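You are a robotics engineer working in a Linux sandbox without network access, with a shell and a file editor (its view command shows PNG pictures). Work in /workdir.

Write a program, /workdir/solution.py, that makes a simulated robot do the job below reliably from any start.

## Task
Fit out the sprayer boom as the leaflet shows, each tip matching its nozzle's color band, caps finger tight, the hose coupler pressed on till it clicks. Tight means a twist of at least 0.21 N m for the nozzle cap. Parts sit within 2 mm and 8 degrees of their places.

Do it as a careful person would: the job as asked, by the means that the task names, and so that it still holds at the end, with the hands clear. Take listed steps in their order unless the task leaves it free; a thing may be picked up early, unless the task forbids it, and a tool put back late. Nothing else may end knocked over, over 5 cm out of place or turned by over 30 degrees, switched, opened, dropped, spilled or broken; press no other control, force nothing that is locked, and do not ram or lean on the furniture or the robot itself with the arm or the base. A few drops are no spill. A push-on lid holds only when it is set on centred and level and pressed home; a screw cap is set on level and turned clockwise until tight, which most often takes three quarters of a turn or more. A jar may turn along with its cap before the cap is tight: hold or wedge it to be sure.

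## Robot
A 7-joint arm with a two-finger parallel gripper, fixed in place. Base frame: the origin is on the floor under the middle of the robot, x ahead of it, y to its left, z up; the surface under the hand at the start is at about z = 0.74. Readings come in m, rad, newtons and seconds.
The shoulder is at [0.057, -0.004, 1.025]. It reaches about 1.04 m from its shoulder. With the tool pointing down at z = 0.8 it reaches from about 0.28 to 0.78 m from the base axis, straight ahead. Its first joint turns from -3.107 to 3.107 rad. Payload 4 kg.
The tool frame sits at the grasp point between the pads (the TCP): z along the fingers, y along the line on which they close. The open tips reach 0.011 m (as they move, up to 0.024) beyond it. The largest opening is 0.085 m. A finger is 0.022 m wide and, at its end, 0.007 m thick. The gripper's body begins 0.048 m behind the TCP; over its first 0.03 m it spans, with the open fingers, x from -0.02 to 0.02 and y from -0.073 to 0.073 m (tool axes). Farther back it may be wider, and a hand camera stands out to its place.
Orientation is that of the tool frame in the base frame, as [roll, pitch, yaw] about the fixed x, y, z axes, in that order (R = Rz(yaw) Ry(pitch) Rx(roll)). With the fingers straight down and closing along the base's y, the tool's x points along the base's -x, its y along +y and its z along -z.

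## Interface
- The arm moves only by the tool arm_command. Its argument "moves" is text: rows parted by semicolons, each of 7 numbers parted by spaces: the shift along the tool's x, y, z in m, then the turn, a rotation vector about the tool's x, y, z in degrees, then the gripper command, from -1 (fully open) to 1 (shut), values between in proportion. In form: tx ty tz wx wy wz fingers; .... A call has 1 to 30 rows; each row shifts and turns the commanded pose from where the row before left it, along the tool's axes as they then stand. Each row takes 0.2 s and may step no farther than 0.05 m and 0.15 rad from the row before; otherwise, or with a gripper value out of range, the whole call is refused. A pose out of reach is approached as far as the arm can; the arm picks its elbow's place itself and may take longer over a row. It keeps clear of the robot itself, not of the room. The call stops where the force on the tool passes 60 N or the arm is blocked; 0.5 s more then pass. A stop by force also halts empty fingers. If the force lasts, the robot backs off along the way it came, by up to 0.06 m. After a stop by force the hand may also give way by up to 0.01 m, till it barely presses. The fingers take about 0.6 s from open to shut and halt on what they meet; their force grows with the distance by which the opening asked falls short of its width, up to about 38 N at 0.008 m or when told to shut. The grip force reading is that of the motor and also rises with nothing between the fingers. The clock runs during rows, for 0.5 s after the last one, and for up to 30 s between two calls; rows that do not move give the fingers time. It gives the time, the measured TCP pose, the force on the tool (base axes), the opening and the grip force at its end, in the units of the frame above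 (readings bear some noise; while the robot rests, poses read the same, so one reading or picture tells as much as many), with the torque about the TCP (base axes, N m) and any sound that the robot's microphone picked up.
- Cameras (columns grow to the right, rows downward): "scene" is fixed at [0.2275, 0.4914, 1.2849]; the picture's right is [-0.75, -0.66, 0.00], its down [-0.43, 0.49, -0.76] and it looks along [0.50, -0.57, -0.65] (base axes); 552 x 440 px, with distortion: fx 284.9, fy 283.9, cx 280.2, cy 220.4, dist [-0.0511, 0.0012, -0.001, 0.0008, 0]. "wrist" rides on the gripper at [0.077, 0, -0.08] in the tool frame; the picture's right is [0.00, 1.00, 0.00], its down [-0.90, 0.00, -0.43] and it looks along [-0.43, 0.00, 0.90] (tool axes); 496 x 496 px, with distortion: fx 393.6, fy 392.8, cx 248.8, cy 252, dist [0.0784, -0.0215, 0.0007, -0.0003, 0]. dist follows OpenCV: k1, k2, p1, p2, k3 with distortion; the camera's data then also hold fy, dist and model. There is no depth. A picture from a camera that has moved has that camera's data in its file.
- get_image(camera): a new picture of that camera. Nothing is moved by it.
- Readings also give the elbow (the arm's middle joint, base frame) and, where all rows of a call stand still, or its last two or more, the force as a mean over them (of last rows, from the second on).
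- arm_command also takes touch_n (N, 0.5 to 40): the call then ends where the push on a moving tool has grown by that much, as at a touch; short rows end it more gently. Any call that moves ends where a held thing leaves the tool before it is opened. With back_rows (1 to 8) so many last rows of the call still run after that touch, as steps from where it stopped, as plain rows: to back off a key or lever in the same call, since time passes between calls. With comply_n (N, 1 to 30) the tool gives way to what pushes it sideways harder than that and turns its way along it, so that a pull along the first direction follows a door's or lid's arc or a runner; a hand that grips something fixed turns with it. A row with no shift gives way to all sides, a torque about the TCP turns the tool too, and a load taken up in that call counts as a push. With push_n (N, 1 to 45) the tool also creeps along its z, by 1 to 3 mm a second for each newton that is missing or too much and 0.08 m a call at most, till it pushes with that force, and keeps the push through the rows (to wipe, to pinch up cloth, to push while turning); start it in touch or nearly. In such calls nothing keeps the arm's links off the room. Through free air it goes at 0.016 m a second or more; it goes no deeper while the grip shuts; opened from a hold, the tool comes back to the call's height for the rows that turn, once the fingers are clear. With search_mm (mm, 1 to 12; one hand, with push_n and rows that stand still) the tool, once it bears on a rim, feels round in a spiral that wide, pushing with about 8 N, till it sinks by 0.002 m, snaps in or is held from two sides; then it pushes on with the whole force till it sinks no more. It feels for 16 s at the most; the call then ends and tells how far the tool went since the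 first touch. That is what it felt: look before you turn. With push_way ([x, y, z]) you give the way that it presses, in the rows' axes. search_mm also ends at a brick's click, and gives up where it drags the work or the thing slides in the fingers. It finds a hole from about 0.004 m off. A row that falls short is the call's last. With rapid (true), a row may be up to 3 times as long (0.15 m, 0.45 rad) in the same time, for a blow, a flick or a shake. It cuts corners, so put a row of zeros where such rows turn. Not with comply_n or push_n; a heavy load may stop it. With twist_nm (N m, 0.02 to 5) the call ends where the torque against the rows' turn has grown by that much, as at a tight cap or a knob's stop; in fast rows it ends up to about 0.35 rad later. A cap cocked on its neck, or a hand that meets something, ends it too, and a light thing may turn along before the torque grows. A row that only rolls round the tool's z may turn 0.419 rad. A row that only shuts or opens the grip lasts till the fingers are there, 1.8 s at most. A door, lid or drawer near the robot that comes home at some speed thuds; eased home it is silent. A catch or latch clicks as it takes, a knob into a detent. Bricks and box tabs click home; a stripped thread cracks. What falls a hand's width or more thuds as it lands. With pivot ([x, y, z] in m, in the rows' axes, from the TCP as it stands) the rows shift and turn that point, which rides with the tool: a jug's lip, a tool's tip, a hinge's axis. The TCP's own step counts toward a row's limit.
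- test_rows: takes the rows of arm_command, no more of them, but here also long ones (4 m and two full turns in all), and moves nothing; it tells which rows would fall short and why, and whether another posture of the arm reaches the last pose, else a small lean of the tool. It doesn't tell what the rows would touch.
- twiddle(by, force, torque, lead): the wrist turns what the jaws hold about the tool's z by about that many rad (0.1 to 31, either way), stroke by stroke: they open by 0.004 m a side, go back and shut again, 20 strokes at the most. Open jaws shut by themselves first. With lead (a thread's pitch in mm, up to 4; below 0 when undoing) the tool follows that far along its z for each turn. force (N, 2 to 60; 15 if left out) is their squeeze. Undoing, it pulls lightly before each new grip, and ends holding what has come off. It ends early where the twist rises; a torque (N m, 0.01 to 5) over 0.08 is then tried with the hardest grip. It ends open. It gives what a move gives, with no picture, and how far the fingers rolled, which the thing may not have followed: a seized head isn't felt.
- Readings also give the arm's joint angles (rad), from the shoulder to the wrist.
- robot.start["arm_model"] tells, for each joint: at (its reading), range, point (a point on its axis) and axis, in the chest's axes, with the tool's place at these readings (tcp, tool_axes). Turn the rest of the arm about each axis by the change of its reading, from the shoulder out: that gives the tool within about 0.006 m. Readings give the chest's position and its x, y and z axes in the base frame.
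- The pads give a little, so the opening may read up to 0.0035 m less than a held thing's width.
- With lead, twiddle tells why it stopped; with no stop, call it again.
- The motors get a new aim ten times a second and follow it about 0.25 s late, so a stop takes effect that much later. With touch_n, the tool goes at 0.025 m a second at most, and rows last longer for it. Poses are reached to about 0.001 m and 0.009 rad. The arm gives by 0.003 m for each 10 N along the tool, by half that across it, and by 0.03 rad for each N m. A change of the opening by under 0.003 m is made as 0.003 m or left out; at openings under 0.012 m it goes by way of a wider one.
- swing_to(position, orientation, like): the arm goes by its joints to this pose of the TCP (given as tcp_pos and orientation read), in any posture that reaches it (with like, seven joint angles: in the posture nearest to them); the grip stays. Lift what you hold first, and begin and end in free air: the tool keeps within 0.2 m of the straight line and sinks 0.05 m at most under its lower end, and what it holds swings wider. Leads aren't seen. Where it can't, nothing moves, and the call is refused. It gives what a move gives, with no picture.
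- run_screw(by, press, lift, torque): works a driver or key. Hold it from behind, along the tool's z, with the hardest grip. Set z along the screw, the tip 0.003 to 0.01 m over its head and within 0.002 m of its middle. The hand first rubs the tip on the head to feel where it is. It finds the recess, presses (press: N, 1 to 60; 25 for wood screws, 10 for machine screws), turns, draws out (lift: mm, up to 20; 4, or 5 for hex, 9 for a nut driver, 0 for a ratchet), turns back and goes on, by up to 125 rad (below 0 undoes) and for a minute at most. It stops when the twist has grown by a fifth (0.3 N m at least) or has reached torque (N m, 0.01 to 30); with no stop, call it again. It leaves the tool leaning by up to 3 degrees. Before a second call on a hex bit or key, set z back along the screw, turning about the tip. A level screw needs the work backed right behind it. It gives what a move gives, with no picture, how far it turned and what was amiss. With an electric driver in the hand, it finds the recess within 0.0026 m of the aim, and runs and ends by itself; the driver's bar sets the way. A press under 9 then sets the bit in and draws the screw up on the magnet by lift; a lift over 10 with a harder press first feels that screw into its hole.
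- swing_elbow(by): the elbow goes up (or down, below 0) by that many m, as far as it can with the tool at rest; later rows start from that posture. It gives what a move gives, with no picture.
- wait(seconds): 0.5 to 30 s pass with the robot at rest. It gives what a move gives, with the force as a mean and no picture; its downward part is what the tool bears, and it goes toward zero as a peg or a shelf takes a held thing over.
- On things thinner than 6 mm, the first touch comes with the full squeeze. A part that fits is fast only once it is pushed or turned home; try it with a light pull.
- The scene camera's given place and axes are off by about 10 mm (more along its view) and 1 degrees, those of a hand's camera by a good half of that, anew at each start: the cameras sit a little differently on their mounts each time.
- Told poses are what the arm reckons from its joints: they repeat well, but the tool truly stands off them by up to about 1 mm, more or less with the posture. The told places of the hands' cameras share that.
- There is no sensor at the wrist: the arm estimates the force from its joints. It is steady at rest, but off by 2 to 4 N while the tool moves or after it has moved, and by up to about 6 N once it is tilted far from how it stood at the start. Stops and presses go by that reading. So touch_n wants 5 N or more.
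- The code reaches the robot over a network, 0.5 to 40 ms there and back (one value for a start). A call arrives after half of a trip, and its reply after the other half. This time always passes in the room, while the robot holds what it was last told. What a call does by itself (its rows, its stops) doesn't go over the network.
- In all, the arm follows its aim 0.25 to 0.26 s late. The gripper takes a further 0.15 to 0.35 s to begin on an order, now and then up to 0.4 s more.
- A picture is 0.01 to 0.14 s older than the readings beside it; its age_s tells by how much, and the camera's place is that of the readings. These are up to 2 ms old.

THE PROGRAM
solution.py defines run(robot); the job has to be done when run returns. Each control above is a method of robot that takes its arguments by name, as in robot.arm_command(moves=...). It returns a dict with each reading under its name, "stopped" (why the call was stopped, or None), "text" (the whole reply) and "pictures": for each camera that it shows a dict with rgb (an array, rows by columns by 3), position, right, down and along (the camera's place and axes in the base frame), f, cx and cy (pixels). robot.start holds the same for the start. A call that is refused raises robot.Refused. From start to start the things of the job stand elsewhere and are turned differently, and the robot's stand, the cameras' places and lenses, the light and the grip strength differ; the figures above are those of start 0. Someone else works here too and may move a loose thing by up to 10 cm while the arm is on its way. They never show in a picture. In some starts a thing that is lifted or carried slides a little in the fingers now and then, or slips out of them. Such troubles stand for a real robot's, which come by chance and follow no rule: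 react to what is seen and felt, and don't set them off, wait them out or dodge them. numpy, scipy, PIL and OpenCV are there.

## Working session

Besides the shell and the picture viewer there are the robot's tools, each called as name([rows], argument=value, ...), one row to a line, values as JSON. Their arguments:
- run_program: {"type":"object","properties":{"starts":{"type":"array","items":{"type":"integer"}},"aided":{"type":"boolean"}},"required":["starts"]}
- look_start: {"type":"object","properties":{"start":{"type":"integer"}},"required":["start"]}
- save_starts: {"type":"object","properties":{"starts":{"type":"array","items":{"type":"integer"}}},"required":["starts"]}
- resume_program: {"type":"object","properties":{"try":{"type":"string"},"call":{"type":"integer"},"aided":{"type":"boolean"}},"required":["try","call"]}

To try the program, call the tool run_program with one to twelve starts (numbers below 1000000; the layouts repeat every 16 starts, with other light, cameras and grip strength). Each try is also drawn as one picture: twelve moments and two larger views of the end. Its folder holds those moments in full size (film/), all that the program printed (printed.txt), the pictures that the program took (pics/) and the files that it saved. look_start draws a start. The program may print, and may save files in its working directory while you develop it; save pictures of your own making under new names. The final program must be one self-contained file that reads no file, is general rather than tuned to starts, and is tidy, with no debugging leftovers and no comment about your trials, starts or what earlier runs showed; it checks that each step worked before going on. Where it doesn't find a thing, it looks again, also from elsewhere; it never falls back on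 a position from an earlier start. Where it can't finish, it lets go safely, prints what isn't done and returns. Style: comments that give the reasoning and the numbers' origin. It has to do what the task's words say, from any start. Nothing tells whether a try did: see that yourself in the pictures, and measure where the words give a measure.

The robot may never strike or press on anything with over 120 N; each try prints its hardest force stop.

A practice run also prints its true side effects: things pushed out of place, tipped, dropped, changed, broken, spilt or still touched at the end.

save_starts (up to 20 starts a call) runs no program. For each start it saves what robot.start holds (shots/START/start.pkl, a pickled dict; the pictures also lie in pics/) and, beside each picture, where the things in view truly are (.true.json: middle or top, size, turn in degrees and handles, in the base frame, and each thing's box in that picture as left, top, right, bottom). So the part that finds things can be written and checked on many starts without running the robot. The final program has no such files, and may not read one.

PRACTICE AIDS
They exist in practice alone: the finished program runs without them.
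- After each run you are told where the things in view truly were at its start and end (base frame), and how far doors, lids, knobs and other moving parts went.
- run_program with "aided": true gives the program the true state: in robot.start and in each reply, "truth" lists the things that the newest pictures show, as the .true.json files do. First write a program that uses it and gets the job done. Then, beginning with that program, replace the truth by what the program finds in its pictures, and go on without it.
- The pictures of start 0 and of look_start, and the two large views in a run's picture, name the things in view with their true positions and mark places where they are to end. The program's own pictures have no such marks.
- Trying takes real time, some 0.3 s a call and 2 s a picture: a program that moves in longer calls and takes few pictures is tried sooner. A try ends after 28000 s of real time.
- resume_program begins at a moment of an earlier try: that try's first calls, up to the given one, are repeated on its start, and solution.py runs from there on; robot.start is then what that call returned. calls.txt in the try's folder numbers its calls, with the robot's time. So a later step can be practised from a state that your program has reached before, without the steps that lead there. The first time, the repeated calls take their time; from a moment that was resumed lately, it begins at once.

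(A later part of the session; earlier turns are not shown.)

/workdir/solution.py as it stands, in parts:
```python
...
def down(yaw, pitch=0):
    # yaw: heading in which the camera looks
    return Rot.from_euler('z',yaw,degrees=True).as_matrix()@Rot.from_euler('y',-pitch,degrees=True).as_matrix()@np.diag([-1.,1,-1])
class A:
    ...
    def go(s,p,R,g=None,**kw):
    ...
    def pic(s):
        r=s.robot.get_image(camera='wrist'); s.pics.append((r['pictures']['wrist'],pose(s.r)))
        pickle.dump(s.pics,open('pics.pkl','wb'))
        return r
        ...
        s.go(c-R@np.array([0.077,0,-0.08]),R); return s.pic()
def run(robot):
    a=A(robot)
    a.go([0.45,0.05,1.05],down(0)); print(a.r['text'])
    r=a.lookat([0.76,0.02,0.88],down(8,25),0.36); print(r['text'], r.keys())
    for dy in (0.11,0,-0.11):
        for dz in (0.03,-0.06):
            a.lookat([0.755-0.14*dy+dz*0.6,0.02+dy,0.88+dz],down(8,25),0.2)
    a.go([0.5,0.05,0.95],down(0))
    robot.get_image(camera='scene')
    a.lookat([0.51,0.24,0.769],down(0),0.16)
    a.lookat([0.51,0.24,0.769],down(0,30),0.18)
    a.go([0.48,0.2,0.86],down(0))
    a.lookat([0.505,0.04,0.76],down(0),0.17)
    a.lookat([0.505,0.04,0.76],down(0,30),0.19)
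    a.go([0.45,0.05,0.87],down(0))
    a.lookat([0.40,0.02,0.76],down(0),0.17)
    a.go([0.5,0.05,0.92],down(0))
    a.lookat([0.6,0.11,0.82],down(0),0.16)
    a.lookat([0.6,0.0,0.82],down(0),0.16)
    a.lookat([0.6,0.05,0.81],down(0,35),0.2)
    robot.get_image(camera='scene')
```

run_program(starts=[0], aided=true)

```text
start 0: the program ran to its end; ended at 32 s after 37 calls; force stops 0; side effects: none; picture: runs/002_start0/film.png
truly, at the start (base frame, m): nozzle strainer middle [0.416, 0.317, 0.756], turned -97.0 degrees; sealing washer middle [0.514, 0.279, 0.769], turned -94.0 degrees; red spray tip middle [0.446, 0.166, 0.748], turned 163.0 degrees; nozzle strainer middle [0.505, 0.018, 0.756], turned -42.0 degrees; sealing washer middle [0.511, 0.24, 0.769], turned -94.0 degrees; yellow spray tip middle [0.466, 0.094, 0.748], turned -65.0 degrees; nozzle strainer middle [0.5, 0.455, 0.756], turned -38.0 degrees; sealing washer middle [0.509, 0.2, 0.769], turned -94.0 degrees; blue spray tip middle [0.518, 0.076, 0.748], turned 118.0 degrees; nozzle cap middle [0.423, -0.03, 0.748], turned -149.0 degrees; nozzle cap middle [0.336, 0.036, 0.748], turned 30.0 degrees; nozzle cap middle [0.364, -0.036, 0.748], turned -162.0 degrees; hose coupler middle [0.402, 0.051, 0.755], turned -171.0 degrees; leaflet middle [0.768, 0.02, 0.873], turned -82.0 degrees; nozzle rack middle [0.515, 0.299, 0.756], turned -94.0 degrees
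truly, at the end (base frame, m): nozzle strainer middle [0.416, 0.317, 0.756], turned -97.0 degrees; sealing washer middle [0.514, 0.279, 0.769], turned -94.0 degrees; red spray tip middle [0.446, 0.166, 0.748], turned 163.0 degrees; nozzle strainer middle [0.505, 0.018, 0.756], turned -42.0 degrees; sealing washer middle [0.511, 0.24, 0.769], turned -94.0 degrees; yellow spray tip middle [0.466, 0.094, 0.748], turned -65.0 degrees; nozzle strainer middle [0.5, 0.455, 0.756], turned -38.0 degrees; sealing washer middle [0.509, 0.2, 0.769], turned -94.0 degrees; blue spray tip middle [0.518, 0.076, 0.748], turned 118.0 degrees; nozzle cap middle [0.423, -0.03, 0.748], turned -149.0 degrees; nozzle cap middle [0.336, 0.036, 0.748], turned 30.0 degrees; nozzle cap middle [0.364, -0.036, 0.748], turned -162.0 degrees; hose coupler middle [0.402, 0.051, 0.755], turned -171.0 degrees; leaflet middle [0.768, 0.02, 0.873], turned -82.0 degrees; nozzle rack middle [0.515, 0.299, 0.756], turned -94.0 degrees
None [-0.5, 0.8, 2.3] 0.0852 []
t: 0.9
tcp_pos: [0.4501, 0.0503, 1.0492]
orientation: [-3.141, 0.0, 3.141]
contact_force: [-0.5, 0.8, 2.3]
moment: [-0.3, -0.12, -0.03]
opening: 0.0852
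finger_force: 0.1
joint angles: [-0.749, 0.663, -1.553, 1.58, 0.663, 1.555, 2.327]
elbow: [0.2379, -0.1821, 1.3602]
joints allow a turn about the tool's z of: [6.109, -1.047]
chest position: [0.0001, -0.0, 1.0247]
chest axes: [[1.0, 0.0, 0.0], [0.0, 1.0, 0.0], [0.0, 0.0, 1.0]]
go [ 0.58760816 -0.00422809  1.06923821] err [-0.  -0.7  0.6] [-0.09  0.08  0.  ] None [-1.4, 0.8, 1.5] 0.0852 []
taken dict_keys(['stopped', 'text', 'taken', 'truth', 'pictures'])
go [0.70742097 0.1229478  0.997371  ] err [ 1.5  0.4 -0.2] [-0.02  0.19  0.  ] None [-0.2, 0.6, 0.7] 0.0852 []
go [0.65342097 0.1229478  0.907371  ] err [-1.2 -0.1  0. ] [-0.03 -0.21  0.  ] None [0.2, 0.5, 2.0] 0.0852 []
go [0.72282097 0.0129478  0.997371  ] err [ 0.2 -0.2 -0.3] [-0.32  0.02  0.  ] None [0.2, 2.9, 1.4] 0.0852 []
go [0.66882097 0.0129478  0.907371  ] err [0.2 0.2 0.1] [ 0.14 -0.21  0.11] None [-0.6, -0.1, 0.2] 0.0852 []
go [ 0.73822097 -0.0970522   0.997371  ] err [0.6 0.1 0.4] [-0.04  0.02  0.11] None [0.5, 0.4, 1.1] 0.0852 []
go [ 0.68422097 -0.0970522   0.907371  ] err [-1.4 -0.6  0. ] [ 0.26 -0.21  0.11] None [2.1, 0.9, 1.7] 0.0852 []
go [0.5  0.05 0.95] err [ 0.6 -0.4  0.7] [ 0.61 -0.   -0.32] None [1.3, 0.0, 1.3] 0.0852 []
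go [0.5182  0.24    0.83348] err [0.6 0.  1.6] [-0.49  0.29 -0.2 ] None [1.1, 1.7, -0.1] 0.0852 []
go [0.46838359 0.24       0.84028174] err [0.2 0.8 0.1] [ 0.14 -0.08  0.28] None [0.2, 1.4, 0.6] 0.0852 []
go [0.48 0.2  0.86] err [-0.7  0.1 -0.3] [-0.02  0.11 -0.26] None [-0.1, 0.2, 1.0] 0.0852 []
go [0.5089  0.04    0.83351] err [-0.3  0.7 -0.1] [ 0.21 -0.11  0.32] None [0.0, 1.2, 0.7] 0.0852 []
go [0.45514468 0.04       0.83695195] err [-0.7  0.6  0.2] [-0.1   0.09  0.18] None [0.8, 0.9, 1.1] 0.0852 []
go [0.45 0.05 0.87] err [ 0.1 -1.7 -0.1] [ 0.09 -0.   -0.38] None [1.2, 1.2, 1.1] 0.0852 []
go [0.4039  0.02    0.83351] err [-0.7  0.6  0.3] [0.21 0.   0.09] None [0.5, 0.1, 1.2] 0.0852 []
go [0.5  0.05 0.92] err [ 1.3  0.  -0.5] [-0.21 -0.06 -0.03] None [-1.2, 0.8, 0.6] 0.0852 []
go [0.6082  0.11    0.88448] err [-0.2 -0.4 -0.6] [0.21 0.11 0.02] None [0.2, 0.1, -0.1] 0.0852 []
go [0.6082  0.      0.88448] err [-0.6 -0.1  0.2] [-0.32  0.   -0.03] None [0.0, 2.0, -0.1] 0.0852 []
go [0.53492584 0.05       0.88724451] err [ 0.7 -0.3  0.3] [0.27 0.11 0.26] None [-0.8, 0.0, 1.6] 0.0852 []
```

```bash
cd /workdir; ls -R runs/002_start0 | head -80; head -20 runs/002_start0/calls.txt | cut -c1-250; f=(runs/002_start0/pics/*wrist.png); python3 - <<'E'
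import glob
from PIL import Image
fs=sorted(glob.glob('runs/002_start0/pics/*wrist.png'));print(fs)
import pickle
P=pickle.load(open('runs/002_start0/pics.pkl','rb'))
M=Image.new('RGB',(496*3,496*2))
for k in range(6):
    M.paste(Image.fromarray(P[k+1][0]['rgb']).rotate(180),(k//2*496,k%2*496))
M.resize((1860,1240),Image.LANCZOS).save('v/a.png')
Image.fromarray(P[0][0]['rgb']).rotate(180).resize((1200,1200),Image.LANCZOS).save('v/c.png')
M=Image.new('RGB',(496*4,496*2))
for k in range(8):
    M.paste(Image.fromarray(P[k+7][0]['rgb']).rotate(180),(k%4*496,k//4*496))
M.save('v/b.png')
E
```

```text
runs/002_start0:
calls.txt
film
film.png
pics
pics.pkl
printed.txt
solution.py

runs/002_start0/film:
00_0s.png
01_5s.png
02_5s.png
03_11s.png
04_12s.png
05_18s.png
06_18s.png
07_25s.png
08_30s.png
09_32s.png
10_32s.png
11_32s.png

runs/002_start0/pics:
000_scene.json
000_scene.png
000_wrist.json
000_wrist.png
003_wrist.json
003_wrist.png
005_wrist.json
005_wrist.png
008_wrist.json
008_wrist.png
010_wrist.json
010_wrist.png
012_wrist.json
012_wrist.png
014_wrist.json
014_wrist.png
017_wrist.json
017_wrist.png
019_scene.json
019_scene.png
021_wrist.json
021_wrist.png
023_wrist.json
023_wrist.png
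027_wrist.json
027_wrist.png
029_wrist.json
029_wrist.png
033_wrist.json
033_wrist.png
036_wrist.json
036_wrist.png
039_wrist.json
039_wrist.png
041_wrist.json
041_wrist.png
042_scene.json
042_scene.png
1 0.9 s arm_command
2 2.5 s arm_command
3 2.5 s get_image
4 4.0 s arm_command
5 4.0 s get_image
6 5.4 s arm_command
7 5.4 s get_image
8 6.7 s arm_command
9 6.7 s get_image
10 8.0 s arm_command
11 8.0 s get_image
12 9.4 s arm_command
13 9.4 s get_image
14 10.6 s arm_command
15 10.6 s get_image
16 12.3 s arm_command
17 12.3 s get_image
18 14.8 s arm_command
19 14.8 s get_image
20 16.3 s arm_command
['runs/002_start0/pics/000_wrist.png', 'runs/002_start0/pics/003_wrist.png', 'runs/002_start0/pics/005_wrist.png', 'runs/002_start0/pics/008_wrist.png', 'runs/002_start0/pics/010_wrist.png', 'runs/002_start0/pics/012_wrist.png', 'runs/002_start0/pics/014_wrist.png', 'runs/002_start0/pics/017_wrist.png', 'runs/002_start0/pics/021_wrist.png', 'runs/002_start0/pics/023_wrist.png', 'runs/002_start0/pics/027_wrist.png', 'runs/002_start0/pics/029_wrist.png', 'runs/002_start0/pics/033_wrist.png', 'runs/002_start0/pics/036_wrist.png', 'runs/002_start0/pics/039_wrist.png', 'runs/002_start0/pics/041_wrist.png']
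```

View /workdir/v/c.png

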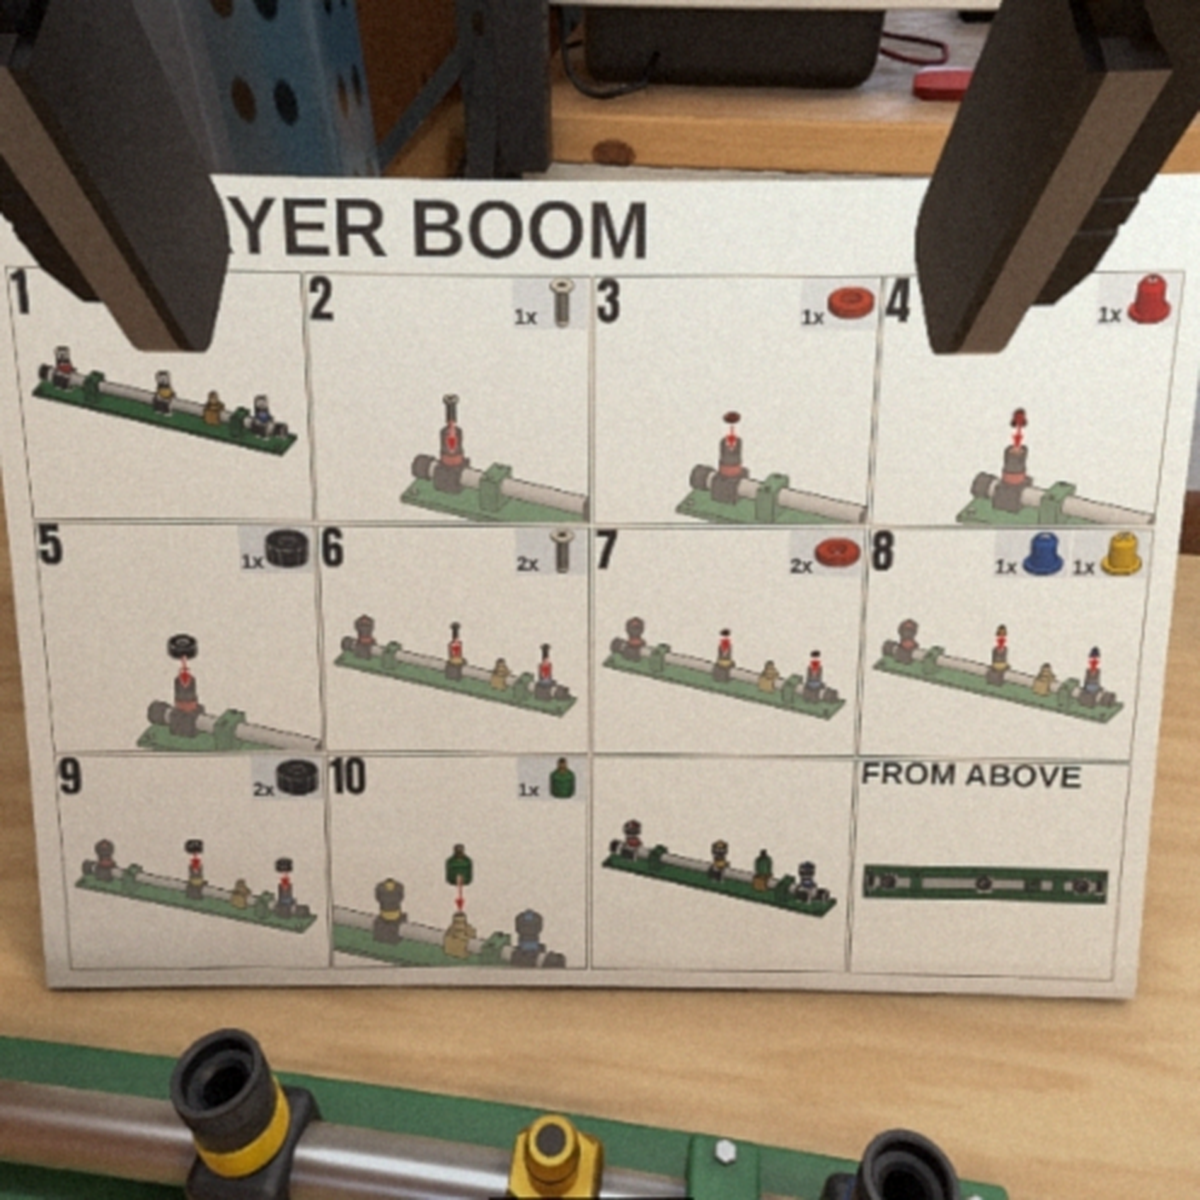

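View /workdir/v/a.png

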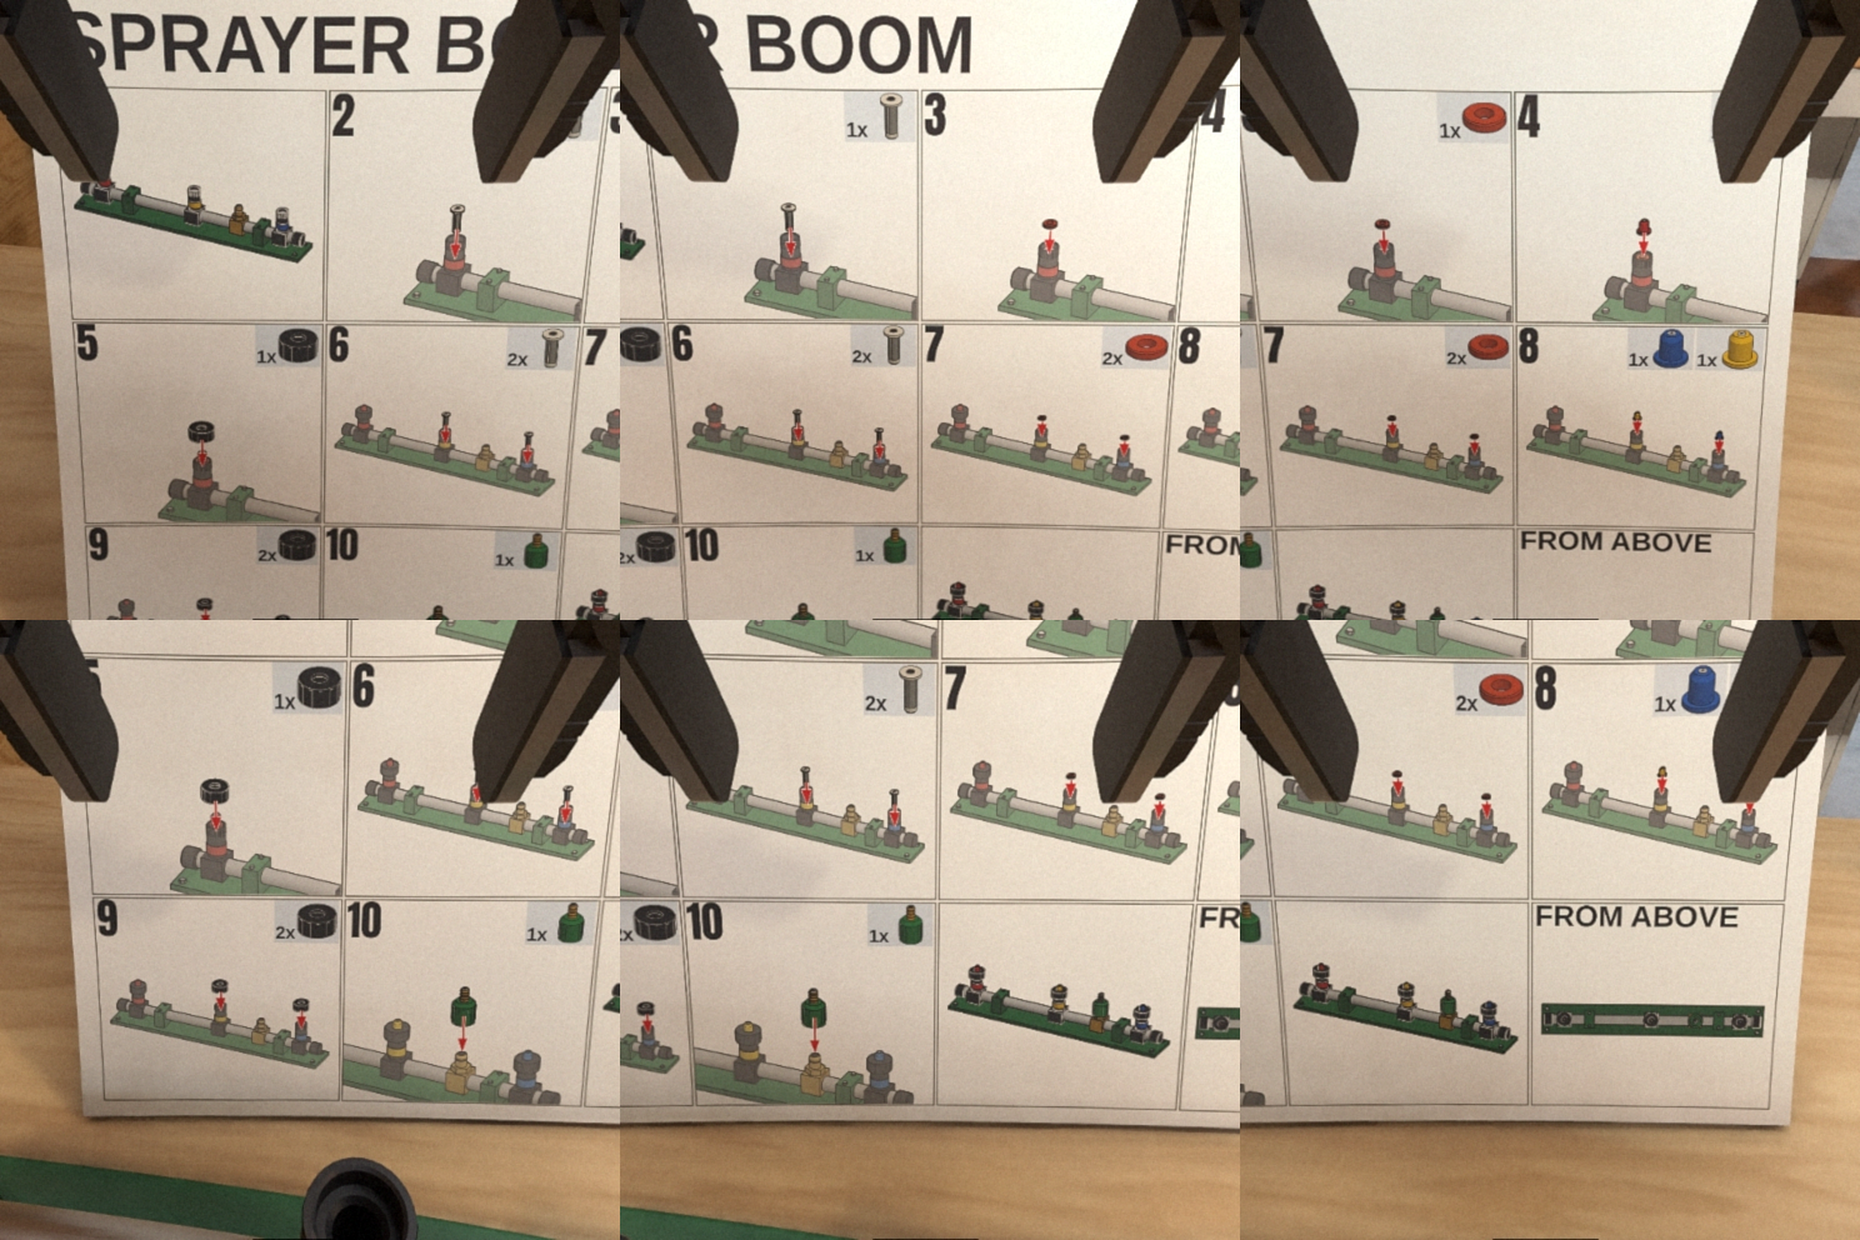

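View /workdir/v/b.png

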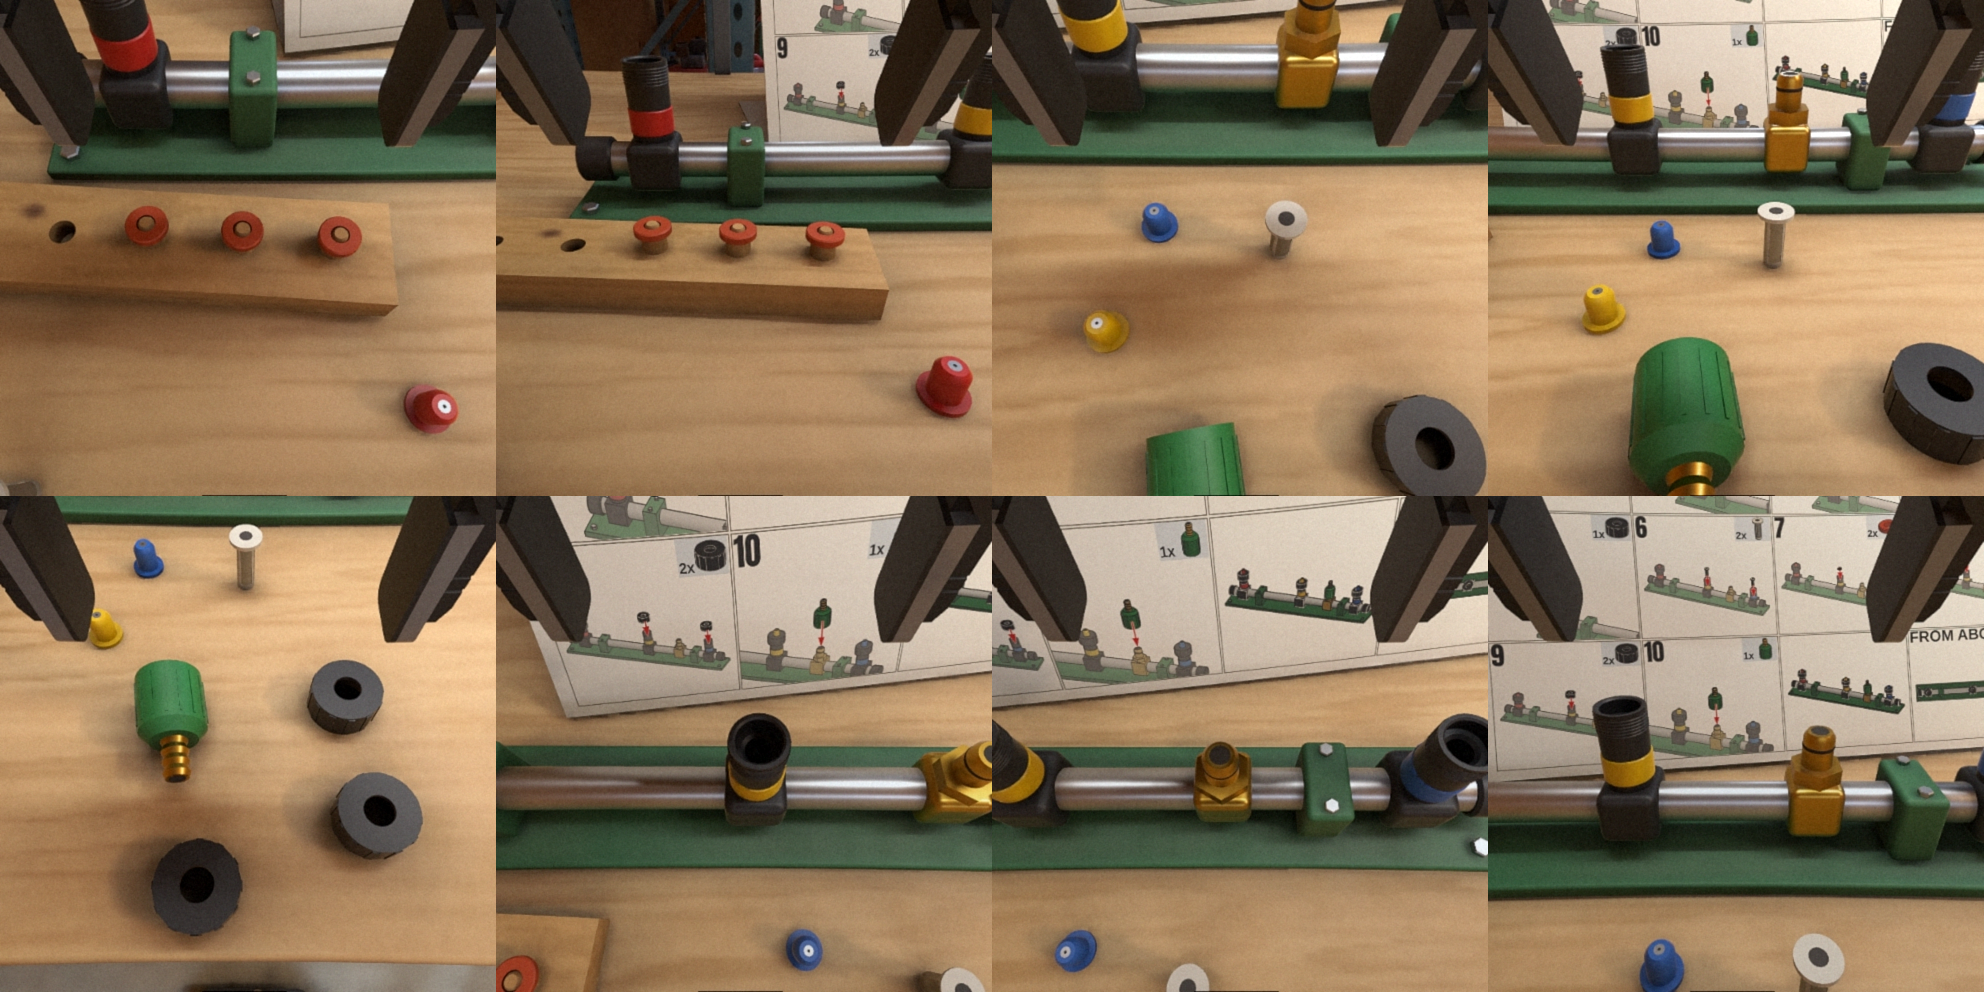

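```bash
cd /workdir; python3 - <<'E'
s=open('solution.py').read()
s=s[:s.index('def run(robot)')]
open('explore_lib.py','w').write(s)
s+='''
def run(robot):
    a=A(robot)
    a.go([0.55,0.1,0.92],down(0))
    def cmd(m,**kw):
        a.r=robot.arm_command(moves=m,**kw); r=a.r
        print(m[:40],kw,r['t'],r['tcp_pos'],r['orientation'],r['contact_force'],r['moment'],r['opening'],r['finger_force'],r['stopped'])
    for i in range(3): cmd('0 0 0 0 0 0 -1')
    for i in range(8): cmd('0.0002 0 0 0 0 0 -1')
    for i in range(8): cmd('-0.0002 0 0 0 0 0 -1')
    for i in range(8): cmd('0 0.0003 0 0 0 0 -1')
    for i in range(8): cmd('0 -0.0003 0 0 0 0 -1')
    for i in range(6): cmd('0 0 0.002 0 0 0 -1')
    for i in range(6): cmd('0 0 -0.002 0 0 0 -1')
    for i in range(3):
        cmd('0 0 0.03 0 0 0 -1'); cmd('0 0 -0.03 0 0 0 -1')
    cmd('0 0 0.03 0 0 0 -1',touch_n=6);print(a.r['text']); cmd('0 0 -0.03 0 0 0 -1;0 0 0 0 0 0 -1;0 0 0 0 0 0 -1;0 0 0 0 0 0 -1');print(a.r['text'])
    print(robot.wait(seconds=2)['text'])
    for k in range(3):
        t=[0.55+0.03*k,0.1-0.04*k,0.92]
        for i in range(5): a.go(t,down(0))
    print(robot.test_rows(moves='-0.4 0 0 0 0 0 -1'))
    print(robot.test_rows(moves='-0.2 0 0 0 0 0 -1'))
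    print(robot.test_rows(moves='0 0 0 0 0 170 -1'))
    print(robot.test_rows(moves='0 0 0 0 0 -170 -1'))
    a.go([0.40,0.2,0.85],down(0))
    for g in (-1,-0.75,-0.5,-0.25,0,0.25,0.5,0.6,0.75,1):
        cmd('0 0 0 0 0 0 %f'%g); a.pic()
    a.g=-1
    a.go([0.40,0.3,1.0],down(0))
    for y in (40,85,130):
        a.go([0.40,0.3,1.0],down(y)); robot.get_image(camera='scene'); print(a.r['text'])
'''
open('solution.py','w').write(s)
E
```

```text
(no output)
```

run_program(starts=[0])

```text
start 0: the program ran to its end; ended at 75 s after 104 calls; force stops 0; side effects: none; picture: runs/003_start0/film.png
truly, at the start (base frame, m): nozzle strainer middle [0.416, 0.317, 0.756], turned -97.0 degrees; sealing washer middle [0.514, 0.279, 0.769], turned -94.0 degrees; red spray tip middle [0.446, 0.166, 0.748], turned 163.0 degrees; nozzle strainer middle [0.505, 0.018, 0.756], turned -42.0 degrees; sealing washer middle [0.511, 0.24, 0.769], turned -94.0 degrees; yellow spray tip middle [0.466, 0.094, 0.748], turned -65.0 degrees; nozzle strainer middle [0.5, 0.455, 0.756], turned -38.0 degrees; sealing washer middle [0.509, 0.2, 0.769], turned -94.0 degrees; blue spray tip middle [0.518, 0.076, 0.748], turned 118.0 degrees; nozzle cap middle [0.423, -0.03, 0.748], turned -149.0 degrees; nozzle cap middle [0.336, 0.036, 0.748], turned 30.0 degrees; nozzle cap middle [0.364, -0.036, 0.748], turned -162.0 degrees; hose coupler middle [0.402, 0.051, 0.755], turned -171.0 degrees; leaflet middle [0.768, 0.02, 0.873], turned -82.0 degrees; nozzle rack middle [0.515, 0.299, 0.756], turned -94.0 degrees
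truly, at the end (base frame, m): nozzle strainer middle [0.416, 0.317, 0.756], turned -97.0 degrees; sealing washer middle [0.514, 0.279, 0.769], turned -94.0 degrees; red spray tip middle [0.446, 0.166, 0.748], turned 163.0 degrees; sealing washer middle [0.511, 0.24, 0.769], turned -94.0 degrees; nozzle strainer middle [0.5, 0.455, 0.756], turned -38.0 degrees; sealing washer middle [0.509, 0.2, 0.769], turned -94.0 degrees; nozzle cap middle [0.423, -0.03, 0.748], turned -149.0 degrees; nozzle cap middle [0.336, 0.036, 0.748], turned 30.0 degrees; nozzle cap middle [0.364, -0.036, 0.748], turned -162.0 degrees; hose coupler middle [0.402, 0.051, 0.755], turned -171.0 degrees; nozzle rack middle [0.515, 0.299, 0.756], turned -94.0 degrees
 {} 63.2 [0.3994, 0.199, 0.8497] [-3.141, 0.0, 3.14] [0.4, 0.5, 0.7] [-0.04, 0.08, 0.01] 0.042 0.0 None
0 0 0 0 0 0 0.250000 {} 64.3 [0.3994, 0.199, 0.8497] [-3.141, 0.0, 3.14] [0.5, 0.5, 0.6] [-0.04, 0.08, 0.01] 0.032 0.1 None
0 0 0 0 0 0 0.500000 {} 65.2 [0.3994, 0.199, 0.8497] [-3.141, 0.0, 3.14] [0.5, 0.6, 0.4] [-0.06, 0.08, 0.01] 0.0212 0.0 None
0 0 0 0 0 0 0.600000 {} 66.3 [0.3994, 0.199, 0.8497] [-3.141, 0.0, 3.14] [0.7, 0.5, 0.6] [-0.04, 0.11, 0.02] 0.0172 0.0 None
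0 0 0 0 0 0 0.750000 {} 67.5 [0.3994, 0.199, 0.8497] [-3.141, 0.0, 3.14] [0.9, 0.6, 0.6] [-0.06, 0.14, 0.01] 0.01 0.1 None
0 0 0 0 0 0 1.000000 {} 68.6 [0.3994, 0.199, 0.8497] [-3.141, 0.0, 3.14] [0.6, 0.5, 0.5] [-0.05, 0.1, 0.01] 0.0 28.5 None
go [0.4 0.3 1. ] err [-1.   0.9  0.2] [-0.09  0.17 -0.32] None [1.1, -1.2, 1.4] 0.0852 []
go [0.4 0.3 1. ] err [1.1 0.2 0. ] [0.03 0.   0.2 ] None [1.6, 0.2, -0.6] 0.0852 []
t: 71.8
tcp_pos: [0.4011, 0.3002, 1.0]
orientation: [-3.141, 0.0, -2.447]
contact_force: [1.6, 0.2, -0.6]
moment: [-0.05, 0.13, -0.21]
opening: 0.0852
finger_force: 0.1
joint angles: [-0.005, 0.838, -1.48, 1.501, 0.834, 1.55, 2.384]
elbow: [0.368, -0.0131, 1.311]
joints allow a turn about the tool's z of: [6.283, -0.873]
chest position: [0.0001, -0.0, 1.0247]
chest axes: [[1.0, 0.0, 0.0], [0.0, 1.0, 0.0], [0.0, 0.0, 1.0]]
go [0.4 0.3 1. ] err [-0.3 -0.3  0.1] [-0.03 -0.11 -0.18] None [0.9, 1.7, 1.2] 0.0852 []
t: 73.5
tcp_pos: [0.3997, 0.2997, 1.0001]
orientation: [3.141, 0.002, -1.655]
contact_force: [0.9, 1.7, 1.2]
moment: [-0.31, 0.15, 0.04]
opening: 0.0852
finger_force: 0.0
joint angles: [-0.002, 0.967, -1.663, 1.506, 0.97, 1.682, 3.061]
elbow: [0.4028, -0.013, 1.2688]
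joints allow a turn about the tool's z of: [6.283, -0.175]
chest position: [0.0002, -0.0, 1.0247]
chest axes: [[1.0, 0.0, -0.0001], [0.0, 1.0, 0.0], [0.0001, 0.0, 1.0]]
go [0.4 0.3 1. ] err [-0.7 -0.6 -0.7] [ 0.2   0.06 33.02] None [0.8, 0.1, 0.7] 0.0852 []
t: 74.5
tcp_pos: [0.3993, 0.2994, 0.9993]
orientation: [-3.138, 0.0, -1.449]
contact_force: [0.8, 0.1, 0.7]
moment: [-0.14, 0.1, 0.01]
opening: 0.0852
finger_force: 0.1
joint angles: [0.11, 1.258, -2.054, 1.513, 1.253, 2.047, 3.056]
elbow: [0.458, 0.029, 1.1588]
out of reach, approached as far as the arm can: row 2 (row 2: joint 6, 7 at its end (1 is at the shoulder); short by 0.001 m and 0.052 rad)
joints allow a turn about the tool's z of: [6.283, 0.0]
chest position: [0.0001, -0.0, 1.0247]
chest axes: [[1.0, 0.0, 0.0], [0.0, 1.0, 0.0], [0.0, 0.0, 1.0]]
```

save_starts(starts=[16,17,18,19,20,21,22,23,24,25,26,27,28,29,30,31,32,33,34,35])

```text
shots/16: start.pkl, pics/000_scene.true.json, pics/000_wrist.true.json
shots/17: start.pkl, pics/000_scene.true.json, pics/000_wrist.true.json
shots/18: start.pkl, pics/000_scene.true.json, pics/000_wrist.true.json
shots/19: start.pkl, pics/000_scene.true.json, pics/000_wrist.true.json
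shots/20: start.pkl, pics/000_scene.true.json, pics/000_wrist.true.json
shots/21: start.pkl, pics/000_scene.true.json, pics/000_wrist.true.json
shots/22: start.pkl, pics/000_scene.true.json, pics/000_wrist.true.json
shots/23: start.pkl, pics/000_scene.true.json, pics/000_wrist.true.json
shots/24: start.pkl, pics/000_scene.true.json, pics/000_wrist.true.json
shots/25: start.pkl, pics/000_scene.true.json, pics/000_wrist.true.json
shots/26: start.pkl, pics/000_scene.true.json, pics/000_wrist.true.json
shots/27: start.pkl, pics/000_scene.true.json, pics/000_wrist.true.json
shots/28: start.pkl, pics/000_scene.true.json, pics/000_wrist.true.json
shots/29: start.pkl, pics/000_scene.true.json, pics/000_wrist.true.json
shots/30: start.pkl, pics/000_scene.true.json, pics/000_wrist.true.json
shots/31: start.pkl, pics/000_scene.true.json, pics/000_wrist.true.json
shots/32: start.pkl, pics/000_scene.true.json, pics/000_wrist.true.json
shots/33: start.pkl, pics/000_scene.true.json, pics/000_wrist.true.json
shots/34: start.pkl, pics/000_scene.true.json, pics/000_wrist.true.json
shots/35: start.pkl, pics/000_scene.true.json, pics/000_wrist.true.json
```

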